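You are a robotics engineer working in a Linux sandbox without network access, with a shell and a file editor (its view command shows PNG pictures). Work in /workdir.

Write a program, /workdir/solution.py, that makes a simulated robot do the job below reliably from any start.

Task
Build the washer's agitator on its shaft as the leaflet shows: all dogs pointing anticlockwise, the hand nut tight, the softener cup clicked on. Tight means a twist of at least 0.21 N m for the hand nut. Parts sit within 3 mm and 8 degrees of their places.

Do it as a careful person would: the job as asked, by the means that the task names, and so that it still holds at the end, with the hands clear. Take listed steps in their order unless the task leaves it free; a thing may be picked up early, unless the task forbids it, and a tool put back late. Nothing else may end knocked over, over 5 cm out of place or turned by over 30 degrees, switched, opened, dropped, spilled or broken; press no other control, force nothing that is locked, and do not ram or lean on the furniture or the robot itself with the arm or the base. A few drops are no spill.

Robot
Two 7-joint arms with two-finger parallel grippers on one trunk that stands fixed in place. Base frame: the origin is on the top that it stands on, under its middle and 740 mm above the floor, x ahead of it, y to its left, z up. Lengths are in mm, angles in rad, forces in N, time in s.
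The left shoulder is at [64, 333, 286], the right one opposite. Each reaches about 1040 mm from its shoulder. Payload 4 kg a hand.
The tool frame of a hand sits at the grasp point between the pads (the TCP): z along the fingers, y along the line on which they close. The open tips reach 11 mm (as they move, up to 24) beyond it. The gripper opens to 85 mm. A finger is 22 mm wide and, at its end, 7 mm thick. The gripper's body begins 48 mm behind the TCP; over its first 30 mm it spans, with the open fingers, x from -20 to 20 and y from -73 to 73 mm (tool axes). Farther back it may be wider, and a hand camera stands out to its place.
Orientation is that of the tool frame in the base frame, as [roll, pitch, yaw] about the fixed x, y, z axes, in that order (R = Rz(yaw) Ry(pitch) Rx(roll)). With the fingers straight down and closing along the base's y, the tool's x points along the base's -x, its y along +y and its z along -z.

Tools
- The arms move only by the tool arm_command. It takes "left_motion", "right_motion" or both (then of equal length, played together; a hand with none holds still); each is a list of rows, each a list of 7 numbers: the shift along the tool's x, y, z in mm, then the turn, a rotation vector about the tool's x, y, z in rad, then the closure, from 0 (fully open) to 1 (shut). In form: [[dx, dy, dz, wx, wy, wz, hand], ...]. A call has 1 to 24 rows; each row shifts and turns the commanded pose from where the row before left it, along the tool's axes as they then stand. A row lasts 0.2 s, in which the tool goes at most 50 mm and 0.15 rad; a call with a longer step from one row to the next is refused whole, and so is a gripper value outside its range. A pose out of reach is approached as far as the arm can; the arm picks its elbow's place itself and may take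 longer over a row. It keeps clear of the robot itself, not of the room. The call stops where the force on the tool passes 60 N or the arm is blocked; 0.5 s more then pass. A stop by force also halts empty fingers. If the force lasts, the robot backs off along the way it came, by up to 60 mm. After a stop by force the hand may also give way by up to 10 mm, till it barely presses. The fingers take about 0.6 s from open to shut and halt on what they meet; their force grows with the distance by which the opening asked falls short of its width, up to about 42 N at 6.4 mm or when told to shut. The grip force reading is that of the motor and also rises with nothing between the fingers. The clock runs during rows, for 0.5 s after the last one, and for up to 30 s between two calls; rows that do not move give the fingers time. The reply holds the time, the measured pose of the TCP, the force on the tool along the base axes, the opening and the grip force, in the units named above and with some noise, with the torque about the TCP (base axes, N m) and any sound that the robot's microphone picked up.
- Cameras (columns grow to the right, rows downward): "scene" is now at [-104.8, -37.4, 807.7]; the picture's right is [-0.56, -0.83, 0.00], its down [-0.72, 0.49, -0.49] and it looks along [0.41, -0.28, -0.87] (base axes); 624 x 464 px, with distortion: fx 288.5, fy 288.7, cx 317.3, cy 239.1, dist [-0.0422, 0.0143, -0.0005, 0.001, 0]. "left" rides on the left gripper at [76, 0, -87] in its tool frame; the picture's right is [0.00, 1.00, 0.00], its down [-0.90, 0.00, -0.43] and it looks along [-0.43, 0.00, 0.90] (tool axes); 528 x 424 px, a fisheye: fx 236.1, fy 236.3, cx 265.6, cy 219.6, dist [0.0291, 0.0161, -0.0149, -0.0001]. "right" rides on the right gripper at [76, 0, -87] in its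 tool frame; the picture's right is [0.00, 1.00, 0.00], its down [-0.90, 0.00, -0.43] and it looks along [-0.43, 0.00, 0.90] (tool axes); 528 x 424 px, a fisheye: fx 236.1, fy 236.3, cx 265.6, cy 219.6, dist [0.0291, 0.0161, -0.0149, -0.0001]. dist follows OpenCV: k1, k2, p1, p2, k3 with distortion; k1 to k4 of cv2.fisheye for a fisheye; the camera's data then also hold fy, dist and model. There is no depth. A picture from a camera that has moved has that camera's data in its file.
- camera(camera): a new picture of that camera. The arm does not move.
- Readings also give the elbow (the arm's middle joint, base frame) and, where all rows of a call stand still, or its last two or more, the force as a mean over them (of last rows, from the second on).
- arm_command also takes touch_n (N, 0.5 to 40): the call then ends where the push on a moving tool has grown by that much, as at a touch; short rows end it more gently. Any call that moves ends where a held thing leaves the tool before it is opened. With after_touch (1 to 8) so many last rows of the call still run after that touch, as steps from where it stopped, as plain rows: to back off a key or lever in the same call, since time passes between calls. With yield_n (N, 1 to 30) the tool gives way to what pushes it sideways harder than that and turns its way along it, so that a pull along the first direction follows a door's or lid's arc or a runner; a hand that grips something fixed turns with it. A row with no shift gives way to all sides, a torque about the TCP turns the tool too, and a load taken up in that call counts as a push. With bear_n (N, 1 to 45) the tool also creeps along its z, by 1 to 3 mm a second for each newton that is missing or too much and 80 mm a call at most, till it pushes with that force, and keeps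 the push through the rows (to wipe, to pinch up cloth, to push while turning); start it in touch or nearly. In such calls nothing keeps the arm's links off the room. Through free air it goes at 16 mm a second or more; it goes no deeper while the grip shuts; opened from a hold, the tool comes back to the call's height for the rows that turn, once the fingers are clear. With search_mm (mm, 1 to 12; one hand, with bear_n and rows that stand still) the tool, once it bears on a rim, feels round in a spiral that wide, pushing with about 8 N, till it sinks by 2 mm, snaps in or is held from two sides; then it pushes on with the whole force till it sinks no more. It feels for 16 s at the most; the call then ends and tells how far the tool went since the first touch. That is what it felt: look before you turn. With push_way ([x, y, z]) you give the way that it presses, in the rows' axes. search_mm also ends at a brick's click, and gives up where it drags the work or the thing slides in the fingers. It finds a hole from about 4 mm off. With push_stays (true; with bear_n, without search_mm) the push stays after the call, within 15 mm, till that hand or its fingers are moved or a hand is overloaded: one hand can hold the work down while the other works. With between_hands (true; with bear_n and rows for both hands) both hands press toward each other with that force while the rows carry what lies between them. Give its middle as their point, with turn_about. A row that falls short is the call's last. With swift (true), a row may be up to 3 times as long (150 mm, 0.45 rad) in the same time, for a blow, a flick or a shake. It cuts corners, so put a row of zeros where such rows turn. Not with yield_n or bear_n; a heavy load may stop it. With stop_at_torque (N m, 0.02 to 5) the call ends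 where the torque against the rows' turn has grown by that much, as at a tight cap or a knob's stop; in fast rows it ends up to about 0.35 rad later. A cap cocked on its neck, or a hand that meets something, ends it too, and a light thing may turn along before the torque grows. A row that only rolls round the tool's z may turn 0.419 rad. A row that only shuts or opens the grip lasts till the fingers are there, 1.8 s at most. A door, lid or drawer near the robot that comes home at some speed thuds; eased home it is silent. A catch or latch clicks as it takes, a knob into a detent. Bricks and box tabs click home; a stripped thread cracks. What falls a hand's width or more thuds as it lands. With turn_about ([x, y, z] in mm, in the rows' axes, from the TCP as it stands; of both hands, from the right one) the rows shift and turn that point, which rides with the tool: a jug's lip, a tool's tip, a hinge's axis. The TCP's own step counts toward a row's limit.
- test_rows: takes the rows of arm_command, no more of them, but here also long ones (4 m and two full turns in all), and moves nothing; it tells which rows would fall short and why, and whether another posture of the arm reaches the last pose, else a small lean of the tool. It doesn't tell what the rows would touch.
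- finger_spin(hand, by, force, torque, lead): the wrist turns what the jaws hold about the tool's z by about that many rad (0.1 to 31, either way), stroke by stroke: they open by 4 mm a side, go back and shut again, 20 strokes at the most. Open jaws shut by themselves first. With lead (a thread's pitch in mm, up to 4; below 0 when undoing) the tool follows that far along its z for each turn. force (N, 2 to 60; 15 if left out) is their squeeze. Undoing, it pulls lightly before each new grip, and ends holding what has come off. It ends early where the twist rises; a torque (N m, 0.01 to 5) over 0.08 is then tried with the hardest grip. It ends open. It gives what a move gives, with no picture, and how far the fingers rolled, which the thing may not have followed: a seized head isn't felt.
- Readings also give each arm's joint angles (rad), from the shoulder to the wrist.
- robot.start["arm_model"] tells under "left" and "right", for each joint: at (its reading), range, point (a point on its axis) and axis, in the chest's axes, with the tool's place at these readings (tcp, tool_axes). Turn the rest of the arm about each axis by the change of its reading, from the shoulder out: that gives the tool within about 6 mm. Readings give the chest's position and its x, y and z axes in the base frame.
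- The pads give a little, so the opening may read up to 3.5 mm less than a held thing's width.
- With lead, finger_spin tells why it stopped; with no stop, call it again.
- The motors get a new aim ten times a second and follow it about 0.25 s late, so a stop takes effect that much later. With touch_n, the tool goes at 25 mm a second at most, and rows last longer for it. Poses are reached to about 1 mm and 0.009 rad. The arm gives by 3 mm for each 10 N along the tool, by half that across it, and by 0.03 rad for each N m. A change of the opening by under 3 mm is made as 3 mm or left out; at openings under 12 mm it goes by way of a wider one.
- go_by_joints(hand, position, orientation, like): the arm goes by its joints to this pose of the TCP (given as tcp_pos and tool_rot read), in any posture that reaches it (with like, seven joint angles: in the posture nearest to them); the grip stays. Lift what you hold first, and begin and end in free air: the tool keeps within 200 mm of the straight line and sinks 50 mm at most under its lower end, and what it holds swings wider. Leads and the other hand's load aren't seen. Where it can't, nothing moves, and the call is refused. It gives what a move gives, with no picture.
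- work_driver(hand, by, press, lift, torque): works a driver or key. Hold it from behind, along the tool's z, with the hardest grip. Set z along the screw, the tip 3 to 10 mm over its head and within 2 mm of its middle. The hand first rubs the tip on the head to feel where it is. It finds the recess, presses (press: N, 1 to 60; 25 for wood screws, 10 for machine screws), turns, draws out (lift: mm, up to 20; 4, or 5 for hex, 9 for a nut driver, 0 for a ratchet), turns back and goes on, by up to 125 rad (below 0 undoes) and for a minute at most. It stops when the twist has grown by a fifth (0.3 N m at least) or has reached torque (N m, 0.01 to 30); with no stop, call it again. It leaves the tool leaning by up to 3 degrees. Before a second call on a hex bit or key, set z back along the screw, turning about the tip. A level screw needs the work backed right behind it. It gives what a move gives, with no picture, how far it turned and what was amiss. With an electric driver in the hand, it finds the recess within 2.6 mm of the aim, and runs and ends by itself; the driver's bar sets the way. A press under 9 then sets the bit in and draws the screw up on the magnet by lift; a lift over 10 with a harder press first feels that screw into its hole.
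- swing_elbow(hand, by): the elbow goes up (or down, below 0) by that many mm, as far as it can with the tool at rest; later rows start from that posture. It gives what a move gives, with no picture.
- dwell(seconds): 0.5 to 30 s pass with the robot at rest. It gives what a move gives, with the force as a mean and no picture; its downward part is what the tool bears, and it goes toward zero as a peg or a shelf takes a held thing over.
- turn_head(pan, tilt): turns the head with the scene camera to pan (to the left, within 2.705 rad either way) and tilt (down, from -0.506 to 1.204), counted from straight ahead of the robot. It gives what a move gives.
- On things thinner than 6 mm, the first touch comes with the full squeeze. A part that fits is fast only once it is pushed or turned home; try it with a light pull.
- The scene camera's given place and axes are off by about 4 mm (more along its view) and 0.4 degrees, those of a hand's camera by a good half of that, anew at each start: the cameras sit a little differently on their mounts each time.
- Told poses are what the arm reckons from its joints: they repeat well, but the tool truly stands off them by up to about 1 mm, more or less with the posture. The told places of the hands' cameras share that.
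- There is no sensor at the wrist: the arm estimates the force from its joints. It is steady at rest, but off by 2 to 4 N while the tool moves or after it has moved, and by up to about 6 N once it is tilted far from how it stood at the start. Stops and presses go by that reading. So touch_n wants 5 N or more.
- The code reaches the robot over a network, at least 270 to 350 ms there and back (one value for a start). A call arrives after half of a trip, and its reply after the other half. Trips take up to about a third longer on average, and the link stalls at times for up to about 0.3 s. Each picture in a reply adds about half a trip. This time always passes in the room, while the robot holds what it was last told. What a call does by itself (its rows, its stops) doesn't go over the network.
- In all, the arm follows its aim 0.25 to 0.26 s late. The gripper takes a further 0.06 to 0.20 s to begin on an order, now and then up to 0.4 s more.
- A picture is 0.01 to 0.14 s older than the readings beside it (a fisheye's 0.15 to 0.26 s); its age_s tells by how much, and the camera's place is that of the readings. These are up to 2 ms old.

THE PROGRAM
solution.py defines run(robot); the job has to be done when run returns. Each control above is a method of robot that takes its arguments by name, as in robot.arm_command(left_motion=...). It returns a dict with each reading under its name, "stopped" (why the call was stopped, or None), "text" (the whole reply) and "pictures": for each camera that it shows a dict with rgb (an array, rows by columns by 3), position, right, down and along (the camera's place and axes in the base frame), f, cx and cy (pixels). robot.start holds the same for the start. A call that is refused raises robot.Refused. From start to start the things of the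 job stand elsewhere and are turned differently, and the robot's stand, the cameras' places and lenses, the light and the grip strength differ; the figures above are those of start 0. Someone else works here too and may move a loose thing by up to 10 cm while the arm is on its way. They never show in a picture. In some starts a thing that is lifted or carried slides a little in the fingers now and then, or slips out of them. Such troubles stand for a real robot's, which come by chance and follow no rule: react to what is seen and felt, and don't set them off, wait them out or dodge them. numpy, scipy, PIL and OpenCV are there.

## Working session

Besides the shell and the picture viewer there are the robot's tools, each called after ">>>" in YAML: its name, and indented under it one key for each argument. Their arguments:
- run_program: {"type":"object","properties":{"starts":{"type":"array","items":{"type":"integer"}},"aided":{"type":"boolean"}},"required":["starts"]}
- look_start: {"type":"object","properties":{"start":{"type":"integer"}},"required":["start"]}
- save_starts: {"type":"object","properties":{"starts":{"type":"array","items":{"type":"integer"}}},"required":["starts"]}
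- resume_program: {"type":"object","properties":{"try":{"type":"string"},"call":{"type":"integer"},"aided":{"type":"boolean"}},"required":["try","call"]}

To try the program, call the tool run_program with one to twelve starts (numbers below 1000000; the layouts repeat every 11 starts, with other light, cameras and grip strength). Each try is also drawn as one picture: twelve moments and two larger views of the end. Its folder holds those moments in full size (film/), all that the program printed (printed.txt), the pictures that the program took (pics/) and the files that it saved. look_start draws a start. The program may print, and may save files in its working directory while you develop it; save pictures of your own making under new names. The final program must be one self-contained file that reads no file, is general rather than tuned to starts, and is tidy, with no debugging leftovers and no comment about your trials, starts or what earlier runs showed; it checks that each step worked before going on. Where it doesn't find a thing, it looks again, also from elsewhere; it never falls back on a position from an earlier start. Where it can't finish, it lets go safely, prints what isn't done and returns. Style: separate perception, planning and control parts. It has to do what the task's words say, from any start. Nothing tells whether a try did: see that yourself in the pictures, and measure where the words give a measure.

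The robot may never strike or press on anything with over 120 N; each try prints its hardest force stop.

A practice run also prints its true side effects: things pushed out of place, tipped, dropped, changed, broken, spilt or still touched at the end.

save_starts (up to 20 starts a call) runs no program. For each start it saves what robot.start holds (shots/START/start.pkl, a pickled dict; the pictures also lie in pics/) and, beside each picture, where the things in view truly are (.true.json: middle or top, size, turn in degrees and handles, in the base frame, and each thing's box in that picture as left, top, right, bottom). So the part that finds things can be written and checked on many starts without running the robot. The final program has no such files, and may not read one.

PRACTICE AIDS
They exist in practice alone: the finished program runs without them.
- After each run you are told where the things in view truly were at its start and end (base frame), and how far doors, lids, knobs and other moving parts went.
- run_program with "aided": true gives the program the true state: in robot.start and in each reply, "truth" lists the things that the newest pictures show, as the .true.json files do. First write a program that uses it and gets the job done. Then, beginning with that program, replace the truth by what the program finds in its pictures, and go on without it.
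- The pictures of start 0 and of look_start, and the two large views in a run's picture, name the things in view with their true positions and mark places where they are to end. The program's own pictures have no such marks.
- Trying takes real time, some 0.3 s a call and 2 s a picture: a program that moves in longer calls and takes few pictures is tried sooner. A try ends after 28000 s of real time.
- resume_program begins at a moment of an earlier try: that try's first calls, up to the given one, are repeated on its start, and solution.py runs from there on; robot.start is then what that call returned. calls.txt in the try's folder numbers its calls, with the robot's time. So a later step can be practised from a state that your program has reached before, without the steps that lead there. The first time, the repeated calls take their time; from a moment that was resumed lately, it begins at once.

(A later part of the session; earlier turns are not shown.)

>>> run_program:
  starts: [44,45,46,47,49,50,51,52,53,54]
  aided: true

```text
start 44: the program ran to its end; ended at 820 s after 347 calls; force stops 0; side effects: none; picture: runs/028_start44/film.png
truly, at the start (base frame, mm): vaned base middle [171.0, -612.0, 83.0], turned 70.0 degrees; thrust ring middle [323.0, -410.0, 4.0], turned 33.0 degrees; spiral auger middle [165.0, -35.0, 47.0], turned 94.0 degrees; drive cam middle [321.0, -46.0, 12.0], turned 97.0 degrees; agitator dog middle [68.0, 118.0, 9.0], turned 15.0 degrees; agitator dog middle [386.0, -222.0, 9.0], turned -106.0 degrees; agitator dog middle [311.0, 223.0, 9.0], turned 51.0 degrees; agitator dog middle [416.0, -110.0, 9.0], turned -92.0 degrees; dog retainer middle [378.0, -551.0, 8.0], turned -159.0 degrees; hand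 nut middle [401.0, -276.0, 9.0], turned -53.0 degrees; softener cup middle [417.0, 99.0, 48.0], turned 148.0 degrees
truly, at the end (base frame, mm): vaned base middle [201.0, -249.0, 95.0], turned 180.0 degrees; thrust ring middle [200.0, -249.0, 93.0], turned 102.0 degrees; spiral auger middle [201.0, -250.0, 144.0], turned 65.0 degrees; drive cam middle [201.0, -251.0, 189.0], turned 90.0 degrees; agitator dog middle [208.0, -282.0, 192.0], turned -90.0 degrees; agitator dog middle [169.0, -258.0, 192.0], turned 179.0 degrees; agitator dog middle [193.0, -219.0, 192.0], turned 90.0 degrees; agitator dog middle [232.0, -244.0, 192.0], turned 0.0 degrees; dog retainer middle [200.0, -250.0, 209.0], turned -99.0 degrees; hand nut middle [200.0, -250.0, 226.0], turned -72.0 degrees; softener cup middle [201.0, -250.0, 232.0], turned 133.0 degrees
The agitator is built.
calls 347

start 45: the program ran to its end; ended at 876 s after 380 calls; force stops 0; side effects: none; picture: runs/028_start45/film.png
truly, at the start (base frame, mm): vaned base middle [187.0, -560.0, 83.0], turned 75.0 degrees; thrust ring middle [404.0, -223.0, 4.0], turned 0.0 degrees; spiral auger middle [136.0, 12.0, 47.0], turned 93.0 degrees; drive cam middle [366.0, -56.0, 12.0], turned -138.0 degrees; agitator dog middle [388.0, 173.0, 9.0], turned -22.0 degrees; agitator dog middle [234.0, -29.0, 9.0], turned 180.0 degrees; agitator dog middle [318.0, 114.0, 9.0], turned -21.0 degrees; agitator dog middle [430.0, -154.0, 9.0], turned 163.0 degrees; dog retainer middle [380.0, -556.0, 8.0], turned 21.0 degrees; hand nut middle [379.0, 95.0, 9.0], turned -67.0 degrees; softener cup middle [201.0, 236.0, 48.0], turned -74.0 degrees
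truly, at the end (base frame, mm): vaned base middle [200.0, -250.0, 95.0], turned -178.0 degrees; thrust ring middle [200.0, -249.0, 93.0], turned 10.0 degrees; spiral auger middle [200.0, -250.0, 144.0], turned 49.0 degrees; drive cam middle [201.0, -250.0, 189.0], turned -180.0 degrees; agitator dog middle [232.0, -243.0, 192.0], turned 0.0 degrees; agitator dog middle [194.0, -219.0, 192.0], turned 91.0 degrees; agitator dog middle [208.0, -281.0, 192.0], turned -90.0 degrees; agitator dog middle [169.0, -257.0, 192.0], turned -178.0 degrees; dog retainer middle [201.0, -250.0, 209.0], turned 81.0 degrees; hand nut middle [200.0, -250.0, 226.0], turned -125.0 degrees; softener cup middle [200.0, -250.0, 232.0], turned -119.0 degrees
Trying again: the fingers did not close on the thrust ring.
The agitator is built.
calls 380

start 46: the program ran to its end; ended at 1676 s after 900 calls; force stops 0; side effects: none; picture: runs/028_start46/film.png
truly, at the start (base frame, mm): vaned base middle [196.0, -531.0, 83.0], turned -179.0 degrees; thrust ring middle [377.0, -250.0, 4.0], turned 72.0 degrees; spiral auger middle [242.0, 17.0, 47.0], turned 91.0 degrees; drive cam middle [407.0, -9.0, 12.0], turned 87.0 degrees; agitator dog middle [390.0, -125.0, 9.0], turned -91.0 degrees; agitator dog middle [317.0, -77.0, 9.0], turned 88.0 degrees; agitator dog middle [25.0, -208.0, 9.0], turned 118.0 degrees; agitator dog middle [358.0, 93.0, 9.0], turned 139.0 degrees; dog retainer middle [367.0, -479.0, 8.0], turned -154.0 degrees; hand nut middle [410.0, -346.0, 9.0], turned -134.0 degrees; softener cup middle [140.0, 195.0, 48.0], turned 142.0 degrees
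truly, at the end (base frame, mm): vaned base middle [201.0, -249.0, 95.0], turned -90.0 degrees; thrust ring middle [201.0, -250.0, 93.0], turned 82.0 degrees; spiral auger middle [201.0, -250.0, 144.0], turned 58.0 degrees; drive cam middle [200.0, -250.0, 189.0], turned 88.0 degrees; agitator dog middle [206.0, -282.0, 192.0], turned -92.0 degrees; agitator dog middle [169.0, -256.0, 192.0], turned 180.0 degrees; agitator dog middle [166.0, 16.0, 5.0], turned -17.0 degrees; agitator dog middle [194.0, -219.0, 192.0], turned 94.0 degrees; dog retainer middle [367.0, -479.0, 8.0], turned -154.0 degrees; hand nut middle [410.0, -346.0, 9.0], turned -134.0 degrees; softener cup middle [140.0, 195.0, 48.0], turned 142.0 degrees
Trying again: the part slipped out of the fingers.
Trying again: the dog is not seen in its seat.
Trying again: the fingers met something on the way to the dog.
Trying again: the part slipped out of the fingers.
Trying again: the dog was not where it had been seen.
Trying again: the dog was not where it had been seen.
Trying again: the dog was not where it had been seen.
Trying again: the dog was not where it had been seen.
Trying again: the dog was not where it had been seen.
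Trying again: the dog was not where it had been seen.
Trying again: the dog was not where it had been seen.
DEV LIMIT
calls 901

start 47: the program ran to its end; ended at 1654 s after 900 calls; force stops 0; side effects: none; picture: runs/028_start47/film.png
truly, at the start (base frame, mm): vaned base middle [165.0, -662.0, 83.0], turned 125.0 degrees; thrust ring middle [410.0, -284.0, 4.0], turned 130.0 degrees; spiral auger middle [143.0, -9.0, 47.0], turned 75.0 degrees; drive cam middle [375.0, -30.0, 12.0], turned -21.0 degrees; agitator dog middle [420.0, 94.0, 9.0], turned -39.0 degrees; agitator dog middle [341.0, 123.0, 9.0], turned 106.0 degrees; agitator dog middle [249.0, -42.0, 9.0], turned 9.0 degrees; agitator dog middle [392.0, 185.0, 9.0], turned -180.0 degrees; dog retainer middle [387.0, -425.0, 8.0], turned 17.0 degrees; hand nut middle [390.0, -169.0, 9.0], turned -172.0 degrees; softener cup middle [8.0, 138.0, 48.0], turned 0.0 degrees
truly, at the end (base frame, mm): vaned base middle [200.0, -250.0, 95.0], turned -92.0 degrees; thrust ring middle [201.0, -250.0, 93.0], turned 139.0 degrees; spiral auger middle [201.0, -251.0, 144.0], turned 33.0 degrees; drive cam middle [199.0, -250.0, 189.0], turned 0.0 degrees; agitator dog middle [207.0, -282.0, 192.0], turned -90.0 degrees; agitator dog middle [167.0, -257.0, 192.0], turned 178.0 degrees; agitator dog middle [230.0, -242.0, 192.0], turned 1.0 degrees; agitator dog middle [192.0, -219.0, 192.0], turned 90.0 degrees; dog retainer middle [200.0, -250.0, 210.0], turned 57.0 degrees; hand nut middle [342.0, -173.0, 15.0], turned 169.0 degrees; softener cup middle [8.0, 138.0, 48.0], turned 0.0 degrees
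Trying again: the fingers did not close on the thrust ring.
Trying again: something is in the hand's way.
Trying again: the part slipped out of the fingers.
Trying again: the hand nut was not where it had been seen.
Trying again: the hand nut was not where it had been seen.
Trying again: the hand nut was not where it had been seen.
Trying again: the hand nut was not where it had been seen.
Trying again: the hand nut was not where it had been seen.
DEV LIMIT
calls 901

start 49: the program ran to its end; ended at 922 s after 411 calls; force stops 0; side effects: none; picture: runs/028_start49/film.png
truly, at the start (base frame, mm): vaned base middle [205.0, -593.0, 83.0], turned -146.0 degrees; thrust ring middle [360.0, -354.0, 4.0], turned 2.0 degrees; spiral auger middle [130.0, -38.0, 47.0], turned 87.0 degrees; drive cam middle [361.0, -70.0, 12.0], turned -74.0 degrees; agitator dog middle [320.0, 158.0, 9.0], turned -22.0 degrees; agitator dog middle [233.0, -72.0, 9.0], turned 1.0 degrees; agitator dog middle [368.0, -267.0, 9.0], turned 170.0 degrees; agitator dog middle [234.0, -115.0, 9.0], turned 99.0 degrees; dog retainer middle [428.0, -520.0, 8.0], turned 14.0 degrees; hand nut middle [402.0, -169.0, 9.0], turned -39.0 degrees; softener cup middle [165.0, 180.0, 48.0], turned -9.0 degrees
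truly, at the end (base frame, mm): vaned base middle [201.0, -250.0, 95.0], turned -90.0 degrees; thrust ring middle [201.0, -250.0, 93.0], turned 33.0 degrees; spiral auger middle [201.0, -250.0, 144.0], turned 43.0 degrees; drive cam middle [200.0, -250.0, 189.0], turned -91.0 degrees; agitator dog middle [207.0, -282.0, 192.0], turned -91.0 degrees; agitator dog middle [232.0, -243.0, 192.0], turned 0.0 degrees; agitator dog middle [194.0, -219.0, 192.0], turned 92.0 degrees; agitator dog middle [169.0, -256.0, 192.0], turned -180.0 degrees; dog retainer middle [200.0, -250.0, 209.0], turned 74.0 degrees; hand nut middle [200.0, -250.0, 226.0], turned -70.0 degrees; softener cup middle [201.0, -250.0, 232.0], turned -54.0 degrees
Trying again: the thrust ring is not seen in its seat.
Trying again: the dog is not seen in its seat.
Trying again: the fingers met something on the way to the dog.
The agitator is built.
calls 411

start 50: the program ran to its end; ended at 879 s after 390 calls; force stops 0; side effects: none; picture: runs/028_start50/film.png
truly, at the start (base frame, mm): vaned base middle [197.0, -617.0, 83.0], turned -38.0 degrees; thrust ring middle [399.0, -327.0, 4.0], turned 79.0 degrees; spiral auger middle [60.0, 146.0, 47.0], turned 24.0 degrees; drive cam middle [312.0, -41.0, 12.0], turned -152.0 degrees; agitator dog middle [393.0, -179.0, 9.0], turned -138.0 degrees; agitator dog middle [406.0, -39.0, 9.0], turned -32.0 degrees; agitator dog middle [379.0, -224.0, 9.0], turned 121.0 degrees; agitator dog middle [318.0, 133.0, 9.0], turned -94.0 degrees; dog retainer middle [406.0, -446.0, 8.0], turned -12.0 degrees; hand nut middle [82.0, -74.0, 9.0], turned -141.0 degrees; softener cup middle [221.0, 105.0, 48.0], turned -10.0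 degrees
truly, at the end (base frame, mm): vaned base middle [200.0, -250.0, 95.0], turned 90.0 degrees; thrust ring middle [201.0, -250.0, 93.0], turned 109.0 degrees; spiral auger middle [200.0, -250.0, 144.0], turned -36.0 degrees; drive cam middle [200.0, -250.0, 189.0], turned -180.0 degrees; agitator dog middle [169.0, -258.0, 192.0], turned 179.0 degrees; agitator dog middle [207.0, -281.0, 192.0], turned -90.0 degrees; agitator dog middle [193.0, -219.0, 192.0], turned 91.0 degrees; agitator dog middle [232.0, -242.0, 192.0], turned 1.0 degrees; dog retainer middle [200.0, -250.0, 209.0], turned 33.0 degrees; hand nut middle [200.0, -250.0, 226.0], turned -132.0 degrees; softener cup middle [200.0, -250.0, 232.0], turned -55.0 degrees
The agitator is built.
calls 390

start 51: the program ran to its end; ended at 848 s after 353 calls; force stops 0; side effects: none; picture: runs/028_start51/film.png
truly, at the start (base frame, mm): vaned base middle [182.0, -548.0, 83.0], turned 146.0 degrees; thrust ring middle [391.0, -313.0, 4.0], turned 47.0 degrees; spiral auger middle [193.0, 15.0, 47.0], turned 82.0 degrees; drive cam middle [408.0, 29.0, 12.0], turned -17.0 degrees; agitator dog middle [358.0, -75.0, 9.0], turned -13.0 degrees; agitator dog middle [355.0, 164.0, 9.0], turned 73.0 degrees; agitator dog middle [209.0, 170.0, 9.0], turned 32.0 degrees; agitator dog middle [393.0, 227.0, 9.0], turned 38.0 degrees; dog retainer middle [396.0, -447.0, 8.0], turned 124.0 degrees; hand nut middle [314.0, 41.0, 9.0], turned 133.0 degrees; softener cup middle [114.0, 170.0, 48.0], turned -19.0 degrees
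truly, at the end (base frame, mm): vaned base middle [200.0, -250.0, 95.0], turned -91.0 degrees; thrust ring middle [201.0, -250.0, 93.0], turned 72.0 degrees; spiral auger middle [200.0, -250.0, 144.0], turned 38.0 degrees; drive cam middle [201.0, -250.0, 189.0], turned 0.0 degrees; agitator dog middle [207.0, -282.0, 192.0], turned -92.0 degrees; agitator dog middle [193.0, -219.0, 192.0], turned 92.0 degrees; agitator dog middle [169.0, -257.0, 192.0], turned -179.0 degrees; agitator dog middle [232.0, -243.0, 192.0], turned 2.0 degrees; dog retainer middle [200.0, -250.0, 209.0], turned 169.0 degrees; hand nut middle [200.0, -250.0, 226.0], turned 66.0 degrees; softener cup middle [200.0, -250.0, 232.0], turned -64.0 degrees
The agitator is built.
calls 353

start 52: the program ran to its end; ended at 554 s after 313 calls; force stops 0; side effects: none; picture: runs/028_start52/film.png
truly, at the start (base frame, mm): vaned base middle [206.0, -544.0, 83.0], turned 99.0 degrees; thrust ring middle [394.0, -278.0, 4.0], turned 162.0 degrees; spiral auger middle [193.0, -77.0, 47.0], turned -73.0 degrees; drive cam middle [357.0, -29.0, 12.0], turned 16.0 degrees; agitator dog middle [396.0, -152.0, 9.0], turned -62.0 degrees; agitator dog middle [334.0, 75.0, 9.0], turned -130.0 degrees; agitator dog middle [311.0, 136.0, 9.0], turned -63.0 degrees; agitator dog middle [68.0, -62.0, 9.0], turned 179.0 degrees; dog retainer middle [395.0, -461.0, 8.0], turned -153.0 degrees; hand nut middle [402.0, 168.0, 9.0], turned 115.0 degrees; softener cup middle [122.0, 194.0, 48.0], turned 62.0 degrees
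truly, at the end (base frame, mm): vaned base middle [200.0, -249.0, 95.0], turned -180.0 degrees; spiral auger middle [200.0, -249.0, 144.0], turned -117.0 degrees; drive cam middle [200.0, -251.0, 189.0], turned 0.0 degrees; agitator dog middle [207.0, -282.0, 192.0], turned -91.0 degrees; agitator dog middle [193.0, -219.0, 192.0], turned 90.0 degrees; agitator dog middle [232.0, -243.0, 192.0], turned -2.0 degrees; agitator dog middle [68.0, -62.0, 9.0], turned 179.0 degrees; dog retainer middle [395.0, -461.0, 8.0], turned -153.0 degrees; hand nut middle [402.0, 168.0, 9.0], turned 115.0 degrees; softener cup middle [122.0, 194.0, 48.0], turned 62.0 degrees
Trying again: the part slipped out of the fingers.
Trying again: no way was found to take the dog.
Trying again: no way was found to take the dog.
Trying again: no way was found to take the dog.
Trying again: no way was found to take the dog.
Trying again: no way was found to take the dog.
Trying again: no way was found to take the dog.
Trying again: no way was found to take the dog.
Trying again: no way was found to take the dog.
Trying again: no way was found to take the dog.
Trying again: no way was found to take the dog.
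Trying again: no way was found to take the dog.
Trying again: no way was found to take the dog.
Trying again: no way was found to take the dog.
Trying again: no way was found to take the dog.
Trying again: no way was found to take the dog.
Stopped: the dog could not be mounted. Not mounted: dog, retainer, hand nut, softener cup.
calls 313

start 53: the program ran to its end; ended at 1064 s after 544 calls; force stops 0; side effects: none; picture: runs/028_start53/film.png
truly, at the start (base frame, mm): vaned base middle [165.0, -526.0, 83.0], turned 177.0 degrees; thrust ring middle [399.0, -286.0, 4.0], turned 17.0 degrees; spiral auger middle [152.0, -24.0, 47.0], turned 95.0 degrees; drive cam middle [340.0, -35.0, 12.0], turned -62.0 degrees; agitator dog middle [357.0, 105.0, 9.0], turned -8.0 degrees; agitator dog middle [348.0, 179.0, 9.0], turned -146.0 degrees; agitator dog middle [356.0, -121.0, 9.0], turned -49.0 degrees; agitator dog middle [278.0, 79.0, 9.0], turned 50.0 degrees; dog retainer middle [357.0, -398.0, 8.0], turned 16.0 degrees; hand nut middle [381.0, -209.0, 9.0], turned 174.0 degrees; softener cup middle [180.0, 170.0, 48.0], turned 15.0 degrees
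truly, at the end (base frame, mm): vaned base middle [200.0, -250.0, 95.0], turned -89.0 degrees; thrust ring middle [200.0, -249.0, 93.0], turned 42.0 degrees; spiral auger middle [201.0, -249.0, 144.0], turned 65.0 degrees; drive cam middle [200.0, -250.0, 189.0], turned -90.0 degrees; agitator dog middle [208.0, -281.0, 192.0], turned -92.0 degrees; agitator dog middle [193.0, -218.0, 192.0], turned 88.0 degrees; agitator dog middle [169.0, -256.0, 192.0], turned 178.0 degrees; agitator dog middle [232.0, -242.0, 192.0], turned 0.0 degrees; dog retainer middle [201.0, -250.0, 209.0], turned 62.0 degrees; hand nut middle [200.0, -250.0, 226.0], turned 153.0 degrees; softener cup middle [201.0, -249.0, 232.0], turned -30.0 degrees
Trying again: the fingers did not close on the vaned base.
Trying again: the fingers met something on the way to the dog.
Trying again: the fingers met something on the way to the dog.
Trying again: the fingers met something on the way to the dog.
Trying again: the fingers met something on the way to the dog.
Trying again: the dog is not seen in its seat.
Trying again: the fingers met something on the way to the dog.
The agitator is built.
calls 544

start 54: the program crashed; ended at 924 s after 520 calls; force stops 1, the hardest at 64 N; side effects: none; picture: runs/028_start54/film.png
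truly, at the start (base frame, mm): vaned base middle [188.0, -579.0, 83.0], turned 164.0 degrees; thrust ring middle [395.0, -275.0, 4.0], turned 166.0 degrees; spiral auger middle [140.0, -3.0, 47.0], turned 89.0 degrees; drive cam middle [363.0, -62.0, 12.0], turned 166.0 degrees; agitator dog middle [359.0, 147.0, 9.0], turned 24.0 degrees; agitator dog middle [261.0, 37.0, 9.0], turned 40.0 degrees; agitator dog middle [282.0, 158.0, 9.0], turned 56.0 degrees; agitator dog middle [206.0, -101.0, 9.0], turned 94.0 degrees; dog retainer middle [403.0, -519.0, 8.0], turned -129.0 degrees; hand nut middle [272.0, -56.0, 9.0], turned -70.0 degrees; softener cup middle [121.0, 194.0, 48.0], turned 163.0 degrees
truly, at the end (base frame, mm): vaned base middle [200.0, -250.0, 95.0], turned -91.0 degrees; thrust ring middle [200.0, -250.0, 93.0], turned -178.0 degrees; spiral auger middle [200.0, -250.0, 144.0], turned 46.0 degrees; drive cam middle [201.0, -250.0, 189.0], turned -180.0 degrees; agitator dog middle [208.0, -282.0, 192.0], turned -91.0 degrees; agitator dog middle [231.0, -243.0, 192.0], turned 3.0 degrees; agitator dog middle [171.0, -258.0, 192.0], turned -166.0 degrees; agitator dog middle [206.0, -101.0, 9.0], turned 94.0 degrees; dog retainer middle [403.0, -519.0, 8.0], turned -129.0 degrees; hand nut middle [272.0, -56.0, 9.0], turned -70.0 degrees; softener cup middle [121.0, 194.0, 48.0], turned 163.0 degrees; leaflet middle [-115.0, -527.0, 133.0], turned 92.0 degrees
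Trying again: the dog is not seen in its seat.
Trying again: the fingers met something on the way to the dog.
Trying again: the fingers met something on the way to the dog.
Trying again: the dog is not seen in its seat.
Trying again: the fingers met something on the way to the dog.
Trying again: the fingers met something on the way to the dog.
Trying again: the fingers met something on the way to the dog.
Trying again: the fingers met something on the way to the dog.
Trying again: the dog is not seen in its seat.
Trying again: the fingers met something on the way to the dog.
Trying again: the dog is not seen in its seat.
Trying again: the dog is not seen in its seat.
Trying again: the fingers met something on the way to the dog.
Trying again: the fingers met something on the way to the dog.
Trying again: the fingers met something on the way to the dog.
Trying again: the fingers met something on the way to the dog.
Stopped: the dog could not be mounted. Not mounted: dog, dog, retainer, hand nut, softener cup.
Traceback (most recent call last):
  File "solution.py", line 1633, in run
    try: _run(Counted(robot))
         ~~~~^^^^^^^^^^^^^^^^
  File "solution.py", line 1605, in run
    job.builder.travel(PARKING[BUILDER])
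    ~~~~~~~~~~~~~~~~~~^^^^^^^^^^^^^^^^^^
  File "solution.py", line 1130, in travel
    raise Setback("the arm was stopped on its way")
<run_path>.Setback: the arm was stopped on its way
```

```bash
cd /workdir; grep -v '^    ' runs/028_start54/trace.txt | grep -v '^carry' | cut -c1-170 | sed -n 18,90p
```

```text
confirm drive cam [0.3 0.3 0.5] -0.8 0.83
approach dog right [360.9 141.   34.5] 114 1.0 True
grip dog [-0.07  0.19 34.7 ] 88.4 0.73 moved [0.42 0.07]
lowered dog [ 0.8 -0.3 -0.5] 182.5 True
confirm dog [ 0.8 -0.1  0.4] 10.6 0.97
SETBACK the dog is not seen in its seat
confirm dog [ 0.4 -0.  -0.1] 10.5 1.0
take again dog [ 0.   0.  -0.1] 10.5
SETBACK the fingers met something on the way to the dog
confirm dog [ 0.7 -0.3 -0.2] 11.6 1.0
take again dog [ 0.   0.  -0.2] 11.6
SETBACK the fingers met something on the way to the dog
confirm dog [ 0.6 -0.2 -0.4] 11.8 1.0
take again dog [ 0.   0.  -0.4] 11.8
lowered dog [ 0.5  0.  -0.8] 182.2 True
confirm dog [ 0.4  0.2 -1. ] 3.9 0.97
SETBACK the dog is not seen in its seat
confirm dog [ 0.6 -0.1  0.2] 3.6 1.0
take again dog [0.  0.  0.2] 3.6
SETBACK the fingers met something on the way to the dog
confirm dog [ 0.7 -0.1  0.1] 3.5 1.0
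take again dog [0.  0.  0.1] 3.5
SETBACK the fingers met something on the way to the dog
confirm dog [ 0.9  0.1 -0. ] 3.7 1.0
take again dog [ 0.  0. -0.] 3.7
SETBACK the fingers met something on the way to the dog
confirm dog [ 1.2 -0.3 -0.1] 4.1 1.0
take again dog [ 0.   0.  -0.1] 4.1
SETBACK the fingers met something on the way to the dog
confirm dog [ 1.  -0.   0.1] 3.9 1.0
take again dog [0.  0.  0.1] 3.9
lowered dog [ 0.2 -0.3 -0. ] 183.0 True
confirm dog [-0.2 -0.1 -0.5] 5.0 0.98
SETBACK the dog is not seen in its seat
confirm dog [ 0.1  0.  -0.1] 4.6 1.0
take again dog [ 0.   0.  -0.1] 4.6
SETBACK the fingers met something on the way to the dog
confirm dog [-0.2 -0.2  0.1] 4.4 1.0
take again dog [0.  0.  0.1] 4.4
lowered dog [ 0.5  0.8 -0.4] 182.6 True
confirm dog [ 0.3  0.5 -0.4] 0.1 1.0
approach dog right [264.4  31.2  34.5] 130 1.2 True
grip dog [-0.4   0.13 35.1 ] 90.9 0.81 moved [0.4  0.01]
lowered dog [ 0.6  0.  -0.6] 182.4 True
confirm dog [0.5 1.1 1. ] 15.1 0.7
SETBACK the dog is not seen in its seat
confirm dog [ 0.1  0.3 -0.1] 14.3 1.0
take again dog [ 0.   0.  -0.1] 14.3
lowered dog [ 0.7  0.3 -0.2] 182.8 True
confirm dog [ 0.9  0.3 -0.3] 1.1 0.97
approach dog right [286.9 154.5  34.5] 146 1.4 True
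grip dog [ 0.1   0.13 34.4 ] 90.3 0.77 moved [-0.07 -0.06]
lowered dog [ 0.  -0.3 -0.4] 182.6 True
confirm dog [0.3 0.2 0.3] 14.2 0.98
SETBACK the dog is not seen in its seat
confirm dog [ 0.5  0.1 -0.5] 13.4 1.0
take again dog [ 0.   0.  -0.5] 13.4
SETBACK the fingers met something on the way to the dog
confirm dog [ 0.  -0.2 -0.3] 13.4 1.0
take again dog [ 0.   0.  -0.3] 13.4
SETBACK the fingers met something on the way to the dog
confirm dog [-0.1 -0.2 -0.2] 13.3 1.0
take again dog [ 0.   0.  -0.2] 13.3
SETBACK the fingers met something on the way to the dog
confirm dog [-0.4 -0.3 -0.4] 14.1 1.0
take again dog [ 0.   0.  -0.4] 14.1
SETBACK the fingers met something on the way to the dog
```

```bash
cd /workdir; for s in 45 47 53; do echo == $s; grep -B9 -m1 'SETBACK the fingers did not' runs/028_start$s/trace.txt | cut -c1-260; done
```

```text
== 45
    72 r 149.2 [404.8, -221.1, 320.2] [3.14, 0.002, 0.258] F [-0.9, 0.2, 0.1] w 53.6 0.0 q [0.3, 0.1, -0.0, 1.7, 0.0, 1.3, -0.0] joints
    73 r 150.7 [404.6, -220.9, 320.2] [3.14, 0.002, 0.258] F [-0.9, 0.3, 0.2] w 71.6 0.0 q [0.3, 0.1, -0.0, 1.7, 0.0, 1.3, -0.0] 
    74 r 152.6 [404.4, -221.2, 121.2] [3.14, 0.005, 0.26] F [-1.1, -0.4, 2.1] w 71.6 0.1 q [0.3, 0.4, -0.0, 2.1, 0.0, 0.7, -0.1] 
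    look 76
    77 r 156.8 [404.3, -220.9, 121.8] [3.14, 0.002, 0.26] F [-1.2, 0.3, 2.1] w 71.6 0.0 q [0.3, 0.4, -0.0, 2.1, 0.0, 0.7, -0.1] 
    78 r 157.9 [405.6, -221.6, 121.9] [3.14, 0.002, 0.26] F [-0.7, 0.3, 2.6] w 71.6 0.1 q [0.3, 0.4, -0.0, 2.1, 0.0, 0.7, -0.1] 
    79 r 162.0 [405.0, -222.0, 39.2] [-3.142, 0.003, 0.26] F [-1.1, 0.4, 0.8] w 71.6 0.1 q [0.3, 0.6, -0.0, 2.1, 0.0, 0.4, -0.1] {'touch_n': 8.0}
    80 r 164.0 [405.6, -221.7, 21.8] [-3.142, 0.002, 0.26] F [0.6, 0.4, 0.5] w 71.6 0.1 q [0.3, 0.6, -0.0, 2.1, 0.0, 0.4, -0.1] {'touch_n': 8.0}
    81 r 166.5 [406.7, -223.1, 24.7] [3.141, -0.005, 0.26] F [1.6, -2.3, 7.4] w 0.0 29.1 q [0.3, 0.6, -0.0, 2.1, 0.0, 0.4, -0.1] 
SETBACK the fingers did not close on the thrust ring
== 47
    76 r 150.6 [409.6, -282.3, 320.0] [3.138, 0.0, 0.264] F [-1.4, 2.7, 0.6] w 53.1 0.0 q [0.1, 0.1, -0.0, 1.7, 0.0, 1.3, 0.1] joints
    77 r 152.1 [409.4, -282.2, 320.0] [3.137, 0.0, 0.264] F [-1.4, 2.7, 0.7] w 72.5 0.0 q [0.1, 0.1, -0.0, 1.7, 0.0, 1.3, 0.1] 
    78 r 153.9 [409.2, -282.6, 122.3] [-3.14, 0.002, 0.262] F [-1.1, -0.7, 2.6] w 71.9 0.1 q [0.1, 0.4, -0.0, 2.1, 0.0, 0.7, 0.1] 
    look 80
    81 r 157.6 [409.1, -282.6, 122.3] [-3.14, -0.002, 0.264] F [-0.8, -0.7, 2.5] w 72.5 0.1 q [0.1, 0.4, -0.0, 2.1, 0.0, 0.7, 0.1] 
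    82 r 158.7 [410.2, -283.2, 122.2] [-3.14, -0.002, 0.264] F [-0.8, -0.5, 2.1] w 72.5 0.0 q [0.1, 0.4, -0.0, 2.1, 0.0, 0.7, 0.1] 
    83 r 162.8 [410.2, -283.1, 40.4] [-3.14, 0.0, 0.264] F [0.4, 0.0, 1.8] w 71.9 0.1 q [0.1, 0.6, -0.0, 2.2, 0.0, 0.4, 0.1] {'touch_n': 8.0}
    84 r 164.6 [410.4, -283.2, 23.0] [-3.138, 0.0, 0.264] F [1.8, 0.1, 4.0] w 72.5 0.9 q [0.1, 0.6, -0.0, 2.2, 0.0, 0.4, 0.1] {'touch_n': 8.0}
    85 r 166.8 [409.8, -282.7, 23.9] [3.14, 0.0, 0.262] F [0.3, 2.0, 5.4] w 0.0 19.5 q [0.1, 0.6, -0.0, 2.2, 0.0, 0.4, 0.1] 
SETBACK the fingers did not close on the thrust ring
== 53
    42 r 85.5 [165.3, -526.1, 320.3] [3.142, -0.003, -1.047] F [2.3, 0.0, -1.7] w 85.1 0.1 q [-1.1, -0.2, 0.0, 2.0, 0.0, 1.3, 0.0] joints
    43 r 87.2 [165.4, -526.0, 320.2] [3.142, -0.003, -1.047] F [2.2, -0.1, -1.7] w 66.1 0.0 q [-1.1, -0.2, 0.0, 2.0, 0.0, 1.3, 0.0] 
    44 r 88.4 [166.2, -525.9, 273.8] [3.142, 0.002, -1.047] F [-0.2, 1.2, -1.0] w 66.1 0.0 q [-1.1, -0.2, 0.0, 2.1, 0.0, 1.2, 0.0] 
    look 46
    47 r 92.5 [166.0, -525.7, 274.3] [3.142, 0.0, -1.047] F [-0.2, 1.3, -1.4] w 66.1 0.0 q [-1.1, -0.2, 0.0, 2.1, 0.0, 1.2, 0.0] 
    48 r 93.5 [165.2, -526.1, 274.0] [3.142, 0.0, -1.047] F [0.6, 1.8, -1.8] w 66.1 0.0 q [-1.1, -0.2, 0.0, 2.1, 0.0, 1.2, 0.0] 
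    49 r 97.4 [165.5, -526.2, 199.2] [3.142, 0.002, -1.047] F [-1.4, -0.5, -1.8] w 66.1 0.0 q [-1.1, -0.1, 0.0, 2.3, 0.0, 0.9, 0.0] {'touch_n': 8.0}
    50 r 99.7 [165.3, -526.2, 173.8] [3.142, 0.0, -1.047] F [-0.6, -2.3, -0.5] w 66.1 0.1 q [-1.0, 0.0, 0.0, 2.4, 0.0, 0.8, 0.0] {'touch_n': 8.0}
    51 r 101.5 [165.3, -526.1, 173.9] [3.142, 0.0, -1.047] F [-0.7, -2.3, -0.5] w 0.0 19.6 q [-1.0, 0.0, 0.0, 2.4, 0.0, 0.8, 0.0] 
SETBACK the fingers did not close on the vaned base
```

```bash
cd /workdir; awk '/^grip dog/{c++} c==1' runs/028_start54/trace.txt | cut -c1-230 | sed -n 1,75p
```

```text
grip dog [-0.07  0.19 34.7 ] 88.4 0.73 moved [0.42 0.07]
    157 r 308.9 [361.1, 140.3, 54.7] [3.14, 0.0, 1.965] F [-1.3, -1.7, -0.8] w 12.7 21.7 q [1.0, 0.8, -0.0, 1.4, 0.0, 0.9, 0.9] 
carry [70, 70, 70, 70, 70, 70, 70, 70, 70, 70, 70, 70, 70, 70, 70, 70, 70, 70, 70, 102, 102, 102, 126, 126, 126, 171, 173, 174, 230, 251, 251, 281, 281, 281]
    158 r 315.0 [305.8, -194.2, 102.5] [-3.142, 0.002, 0.473] F [-1.7, 1.6, 0.4] w 12.7 21.2 q [0.8, 0.3, 0.4, 2.3, -0.2, 0.5, 0.2] 
    159 r 319.7 [200.1, -280.9, 280.9] [3.138, -0.002, -0.017] F [-2.4, 1.4, -1.1] w 12.7 22.4 q [0.9, -0.4, 0.3, 2.2, 0.1, 1.3, -0.7] 
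    160 r 321.2 [200.4, -281.1, 237.5] [3.141, -0.002, -0.024] F [-0.5, 0.8, -0.2] w 12.7 22.4 q [0.9, -0.4, 0.4, 2.4, 0.2, 1.1, -0.7] 
    161 r 322.4 [200.4, -281.1, 237.7] [-3.14, -0.002, -0.026] F [-0.7, 1.3, 0.5] w 12.7 21.5 q [0.9, -0.4, 0.4, 2.4, 0.2, 1.1, -0.7] 
    162 r 323.5 [199.3, -281.1, 238.0] [-3.14, -0.002, -0.026] F [-0.1, 2.1, 0.0] w 12.7 21.5 q [0.9, -0.4, 0.4, 2.4, 0.2, 1.1, -0.7] 
    163 r 324.6 [199.3, -281.1, 237.9] [-3.14, -0.002, -0.026] F [-0.2, 2.2, 0.0] w 12.7 22.0 q [0.9, -0.4, 0.4, 2.4, 0.2, 1.1, -0.7] 
    164 r 325.7 [199.8, -280.1, 237.8] [-3.14, -0.002, -0.026] F [0.2, 2.3, 0.1] w 12.7 22.2 q [0.9, -0.4, 0.4, 2.4, 0.1, 1.1, -0.7] 
    165 r 326.8 [199.1, -281.1, 237.7] [-3.14, -0.002, -0.026] F [0.0, 2.0, -0.5] w 12.7 21.9 q [0.9, -0.4, 0.4, 2.4, 0.2, 1.1, -0.7] 
    166 r 327.9 [200.1, -281.3, 237.9] [-3.14, -0.002, -0.026] F [-0.2, 1.9, -1.0] w 12.7 21.4 q [0.9, -0.4, 0.4, 2.4, 0.2, 1.1, -0.7] 
    167 r 329.9 [200.4, -281.2, 217.2] [-3.14, -0.002, -0.026] F [-1.3, -0.7, 6.6] w 12.7 21.6 q [0.9, -0.3, 0.4, 2.4, 0.2, 1.0, -0.6] {'touch_n': 12}
lowered dog [ 0.8 -0.3 -0.5] 182.5 True
    168 r 331.8 [200.3, -281.7, 217.6] [3.141, -0.002, -0.026] F [-0.4, -2.1, 1.3] w 17.3 0.0 q [0.9, -0.3, 0.4, 2.4, 0.2, 1.0, -0.6] 
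    169 r 333.5 [200.4, -280.8, 276.1] [-3.14, -0.004, -0.026] F [-2.8, -0.5, -0.5] w 17.6 0.1 q [0.9, -0.4, 0.3, 2.2, 0.1, 1.3, -0.7] 
    look 171
confirm dog [ 0.8 -0.1  0.4] 10.6 0.97
SETBACK the dog is not seen in its seat
    172 r 336.6 [200.3, -280.8, 275.8] [-3.14, -0.002, -0.026] F [-2.9, -0.6, -0.3] w 17.6 0.1 q [0.9, -0.4, 0.3, 2.2, 0.1, 1.3, -0.7] 
    173 r 338.9 [146.7, -196.4, 276.1] [3.138, -0.002, -0.791] F [-1.3, -0.5, 0.6] w 17.6 0.0 q [0.7, -0.3, -0.2, 2.2, -0.1, 1.3, -1.6] 
    174 r 340.0 [146.8, -196.6, 276.2] [3.14, 0.0, -0.789] F [-1.5, 0.1, 0.6] w 17.6 0.0 q [0.7, -0.3, -0.2, 2.2, -0.1, 1.3, -1.6] 
    look 176
confirm dog [ 0.4 -0.  -0.1] 10.5 1.0
take again dog [ 0.   0.  -0.1] 10.5
    177 r 343.3 [146.8, -196.6, 276.2] [3.14, 0.0, -0.789] F [-1.2, 0.0, 0.5] w 17.6 0.0 q [0.7, -0.3, -0.2, 2.2, -0.1, 1.3, -1.6] 
    178 r 345.6 [200.2, -281.6, 276.1] [-3.138, 0.002, 0.189] F [-0.5, -0.1, -0.7] w 17.6 0.2 q [1.0, -0.4, 0.4, 2.2, 0.2, 1.3, -0.5] 
    179 r 346.6 [200.3, -281.5, 276.1] [3.141, 0.0, 0.185] F [-0.2, 0.2, -1.1] w 17.6 0.1 q [1.0, -0.4, 0.4, 2.2, 0.2, 1.3, -0.5] 
    180 r 348.1 [200.3, -281.5, 276.0] [3.141, 0.0, 0.185] F [-0.3, 0.2, -1.1] w 21.6 0.0 q [1.0, -0.4, 0.4, 2.2, 0.2, 1.3, -0.5] 
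    181 r 349.3 [200.3, -281.5, 276.0] [3.141, 0.0, 0.185] F [-0.3, 0.2, -1.0] w 21.6 0.1 q [1.0, -0.4, 0.4, 2.2, 0.2, 1.3, -0.5] 
    182 r 351.7 [200.6, -281.6, 237.4] [3.141, 0.0, 0.185] F [-1.6, 1.5, 0.5] w 21.6 0.1 q [1.0, -0.4, 0.4, 2.4, 0.2, 1.1, -0.5] {'touch_n': 8.0}
    183 r 352.8 [199.8, -280.8, 237.6] [3.141, 0.0, 0.185] F [-1.3, 2.2, 1.0] w 21.6 0.0 q [1.0, -0.4, 0.4, 2.4, 0.2, 1.1, -0.5] 
    184 r 355.0 [200.1, -280.6, 219.9] [-3.14, 0.0, 0.185] F [-1.1, -0.2, 1.3] w 21.6 0.0 q [1.0, -0.4, 0.4, 2.4, 0.2, 1.1, -0.5] {'touch_n': 8.0} stopped in row 5 (right hand): the force on the tool changed by as much as was aske
SETBACK the fingers met something on the way to the dog
    185 r 356.7 [199.0, -281.1, 279.8] [-3.14, -0.002, 0.185] F [-2.5, -1.4, -1.3] w 21.6 0.0 q [1.0, -0.4, 0.4, 2.2, 0.2, 1.3, -0.5] 
    look 187
    188 r 360.3 [199.0, -281.1, 279.5] [3.141, 0.0, 0.185] F [-2.6, -1.4, -1.1] w 21.6 0.0 q [1.0, -0.4, 0.4, 2.2, 0.2, 1.3, -0.5] 
    189 r 362.7 [147.2, -196.5, 280.4] [3.138, 0.002, -0.787] F [-1.9, 0.8, -0.8] w 21.6 0.0 q [0.7, -0.3, -0.2, 2.2, -0.1, 1.3, -1.6] 
    190 r 363.7 [146.9, -196.8, 275.9] [3.137, 0.004, -0.784] F [-1.8, 1.3, -1.6] w 21.6 0.1 q [0.7, -0.3, -0.2, 2.2, -0.1, 1.3, -1.6] 
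    look 192
confirm dog [ 0.7 -0.3 -0.2] 11.6 1.0
take again dog [ 0.   0.  -0.2] 11.6
    193 r 367.1 [147.0, -196.7, 276.2] [3.137, 0.004, -0.785] F [-1.8, 1.3, -1.4] w 21.6 0.1 q [0.7, -0.3, -0.2, 2.2, -0.1, 1.3, -1.6] 
    194 r 369.6 [200.9, -281.7, 275.6] [-3.138, 0.002, 0.211] F [-1.8, 0.9, -0.2] w 21.6 0.1 q [1.0, -0.4, 0.4, 2.2, 0.2, 1.3, -0.4] 
    195 r 370.6 [200.9, -281.7, 275.4] [3.141, 0.0, 0.208] F [-1.7, 0.7, -0.3] w 21.6 0.0 q [1.0, -0.4, 0.4, 2.2, 0.2, 1.3, -0.5] 
    196 r 371.9 [200.9, -281.7, 275.5] [-3.14, 0.0, 0.208] F [-1.7, 0.7, -0.4] w 21.6 0.0 q [1.0, -0.4, 0.4, 2.2, 0.2, 1.3, -0.5] 
    197 r 373.1 [200.9, -281.7, 275.5] [-3.14, 0.0, 0.208] F [-1.7, 0.6, -0.4] w 21.6 0.0 q [1.0, -0.4, 0.4, 2.2, 0.2, 1.3, -0.5] 
    198 r 375.6 [200.1, -281.8, 236.9] [3.141, 0.002, 0.208] F [-1.2, 3.0, 2.1] w 21.6 0.1 q [1.0, -0.4, 0.4, 2.4, 0.2, 1.1, -0.4] {'touch_n': 8.0}
    199 r 376.7 [200.4, -280.7, 237.2] [-3.14, 0.0, 0.208] F [-2.1, 2.3, 1.8] w 21.6 0.0 q [1.0, -0.4, 0.4, 2.4, 0.2, 1.1, -0.4] 
    200 r 377.8 [200.0, -281.7, 237.1] [-3.14, 0.0, 0.208] F [-2.1, 2.3, 1.3] w 21.6 0.1 q [1.0, -0.4, 0.4, 2.4, 0.2, 1.1, -0.4] 
    201 r 378.9 [199.7, -280.1, 236.9] [3.141, 0.0, 0.208] F [-2.5, 1.5, 1.4] w 21.6 0.0 q [1.0, -0.4, 0.4, 2.4, 0.2, 1.1, -0.5] 
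    202 r 380.0 [199.2, -281.2, 238.1] [-3.14, 0.0, 0.208] F [-2.2, 0.8, 0.9] w 21.6 0.1 q [1.0, -0.4, 0.4, 2.4, 0.2, 1.1, -0.5] 
    203 r 382.3 [199.4, -280.9, 219.8] [-3.14, 0.0, 0.208] F [-2.6, -0.8, 1.5] w 21.6 0.0 q [1.0, -0.4, 0.4, 2.4, 0.2, 1.1, -0.4] {'touch_n': 8.0} stopped in row 5 (right hand): the force on the tool changed by as much as was aske
SETBACK the fingers met something on the way to the dog
    204 r 384.0 [199.7, -281.6, 280.7] [-3.14, -0.002, 0.208] F [-2.0, 0.5, 2.2] w 21.6 0.1 q [0.9, -0.4, 0.4, 2.2, 0.1, 1.3, -0.5] 
    look 206
    207 r 387.7 [199.3, -281.5, 280.1] [-3.14, 0.0, 0.208] F [-2.0, 0.3, 2.3] w 21.6 0.0 q [0.9, -0.4, 0.4, 2.2, 0.1, 1.3, -0.5] 
    208 r 390.3 [146.5, -196.1, 280.5] [3.14, 0.002, -0.787] F [-1.6, 0.7, -0.1] w 21.6 0.1 q [0.7, -0.3, -0.2, 2.2, -0.1, 1.3, -1.6] 
    209 r 391.3 [146.3, -196.4, 276.2] [3.138, 0.002, -0.785] F [-0.2, 1.3, 0.2] w 21.6 0.0 q [0.7, -0.3, -0.2, 2.2, -0.1, 1.3, -1.6] 
    look 211
confirm dog [ 0.6 -0.2 -0.4] 11.8 1.0
take again dog [ 0.   0.  -0.4] 11.8
    212 r 394.7 [146.4, -196.3, 276.3] [3.14, 0.002, -0.785] F [-0.2, 1.3, 0.8] w 21.6 0.1 q [0.7, -0.3, -0.2, 2.2, -0.1, 1.3, -1.6] 
    213 r 397.2 [200.8, -282.0, 276.2] [-3.138, 0.002, 0.214] F [-1.4, 0.0, -0.6] w 21.6 0.1 q [0.9, -0.4, 0.4, 2.2, 0.1, 1.3, -0.4] 
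    214 r 398.2 [200.7, -281.8, 276.1] [-3.14, 0.002, 0.213] F [-1.3, 0.2, -0.8] w 21.6 0.1 q [0.9, -0.4, 0.4, 2.2, 0.1, 1.3, -0.4] 
    215 r 399.5 [200.7, -281.8, 276.2] [-3.14, 0.002, 0.211] F [-1.2, 0.3, -0.8] w 21.6 0.2 q [0.9, -0.4, 0.4, 2.2, 0.1, 1.3, -0.4] 
    216 r 400.6 [200.7, -281.8, 276.1] [-3.14, 0.002, 0.211] F [-1.2, 0.2, -0.8] w 21.6 0.0 q [0.9, -0.4, 0.4, 2.2, 0.1, 1.3, -0.4] 
    217 r 403.1 [200.6, -281.7, 237.3] [-3.14, 0.004, 0.211] F [-1.2, 0.0, 0.0] w 21.6 0.1 q [0.9, -0.4, 0.4, 2.4, 0.2, 1.1, -0.4] {'touch_n': 8.0}
    218 r 404.2 [199.8, -281.0, 237.5] [-3.14, 0.002, 0.211] F [-1.1, -1.1, 0.0] w 21.6 0.1 q [0.9, -0.4, 0.4, 2.4, 0.2, 1.1, -0.4] 
    219 r 406.1 [200.0, -280.7, 219.8] [-3.136, 0.002, 0.213] F [-1.7, -0.7, 7.2] w 21.6 0.0 q [0.9, -0.3, 0.4, 2.4, 0.2, 1.1, -0.4] {'touch_n': 8.0}
    220 r 407.6 [200.2, -280.9, 219.5] [-3.135, 0.0, 0.211] F [-0.6, -0.1, 9.3] w 12.7 21.6 q [0.9, -0.4, 0.4, 2.4, 0.2, 1.1, -0.4] 
    221 r 408.9 [200.9, -282.0, 219.5] [-3.131, 0.0, 0.011] F [-1.9, 0.3, 0.5] w 12.7 21.6 q [0.9, -0.3, 0.4, 2.4, 0.1, 1.1, -0.6] 
    222 r 410.0 [200.5, -280.8, 219.8] [-3.131, 0.0, 0.012] F [-1.8, 0.2, 0.9] w 12.7 21.7 q [0.9, -0.3, 0.4, 2.4, 0.1, 1.1, -0.6] 
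    223 r 411.2 [200.6, -280.9, 219.9] [-3.129, 0.0, 0.011] F [-1.8, 0.4, 0.9] w 12.7 21.3 q [0.9, -0.3, 0.4, 2.4, 0.1, 1.1, -0.6] 
    224 r 412.3 [200.5, -281.8, 219.2] [-3.129, -0.001, 0.011] F [-1.2, 1.1, 2.7] w 12.7 21.8 q [0.9, -0.3, 0.4, 2.4, 0.1, 1.0, -0.6] 
```

```bash
cd /workdir; sed -n 150,175p runs/028_start54/calls.txt | cut -c1-150; cat > solution.py <<'E'
def run(robot):
    def show(tag):
        r = robot.camera(camera='right')
        print(tag, r.get('right_tcp_pos'), r.get('right_tool_rot'), [(q['centre'], q['yaw'], q['tilt']) for q in r['truth'] if 'agitator dog' in q['name'] and q['centre'][2] > 30])
    show('before')
    robot.arm_command(right_motion=[[0,0,4,0,0,0,1]]*3, touch_n=12); show('12')
    robot.arm_command(right_motion=[[0,0,4,0,0,0,1]]*2, touch_n=12); show('20')
    robot.arm_command(right_motion=[[0,0,2,0,0,0,1]]*1, touch_n=12); show('22')
    robot.arm_command(right_motion=[[0,0,0,0,0,0,.79]]*2); show('open')
    robot.arm_command(right_motion=[[0,0,-20,0,0,0,.79]]*2); show('up')
E
```

```text
150 296.7 s arm_command
151 297.8 s arm_command
152 301.9 s arm_command
153 303.8 s arm_command
154 305.5 s arm_command
155 306.9 s dwell
156 307.3 s camera
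157 308.9 s arm_command
158 315.0 s arm_command
159 319.7 s arm_command
160 321.2 s arm_command
161 322.4 s arm_command
162 323.5 s arm_command
163 324.6 s arm_command
164 325.7 s arm_command
165 326.8 s arm_command
166 327.9 s arm_command
167 329.9 s arm_command
168 331.8 s arm_command
169 333.5 s arm_command
170 334.9 s dwell
171 335.2 s camera
172 336.6 s arm_command
173 338.9 s arm_command
174 340.0 s arm_command
175 341.4 s dwell
```

>>> resume_program:
  try: "028_start54"
  call: 166
  aided: true

```text
start 54: the program ran to its end; ended at 339 s after 11 calls; force stops 0; side effects: none; picture: runs/029_start54/film.png
truly, at the start (base frame, mm): vaned base middle [188.0, -579.0, 83.0], turned 164.0 degrees; thrust ring middle [395.0, -275.0, 4.0], turned 166.0 degrees; spiral auger middle [140.0, -3.0, 47.0], turned 89.0 degrees; drive cam middle [363.0, -62.0, 12.0], turned 166.0 degrees; agitator dog middle [359.0, 147.0, 9.0], turned 24.0 degrees; agitator dog middle [261.0, 37.0, 9.0], turned 40.0 degrees; agitator dog middle [282.0, 158.0, 9.0], turned 56.0 degrees; agitator dog middle [206.0, -101.0, 9.0], turned 94.0 degrees; dog retainer middle [403.0, -519.0, 8.0], turned -129.0 degrees; hand nut middle [272.0, -56.0, 9.0], turned -70.0 degrees; softener cup middle [121.0, 194.0, 48.0], turned 163.0 degrees
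truly, at the end (base frame, mm): vaned base middle [200.0, -250.0, 95.0], turned -91.0 degrees; thrust ring middle [200.0, -250.0, 93.0], turned -178.0 degrees; spiral auger middle [200.0, -250.0, 144.0], turned 46.0 degrees; drive cam middle [200.0, -249.0, 189.0], turned 180.0 degrees; agitator dog middle [208.0, -280.0, 192.0], turned -79.0 degrees; agitator dog middle [261.0, 37.0, 9.0], turned 40.0 degrees; agitator dog middle [282.0, 158.0, 9.0], turned 56.0 degrees; agitator dog middle [206.0, -101.0, 9.0], turned 94.0 degrees; dog retainer middle [403.0, -519.0, 8.0], turned -129.0 degrees; hand nut middle [272.0, -56.0, 9.0], turned -70.0 degrees; softener cup middle [121.0, 194.0, 48.0], turned 163.0 degrees; leaflet middle [-115.0, -527.0, 133.0], turned 92.0 degrees
before None None [([208.0, -280.0, 212.0], -79.0, 1)]
12 None None [([208.0, -280.0, 200.0], -79.0, 1)]
20 None None [([208.0, -280.0, 192.0], -79.0, 1)]
22 None None [([208.0, -280.0, 192.0], -79.0, 1)]
open None None [([208.0, -280.0, 192.0], -79.0, 0)]
up None None [([208.0, -280.0, 192.0], -79.0, 0)]
```

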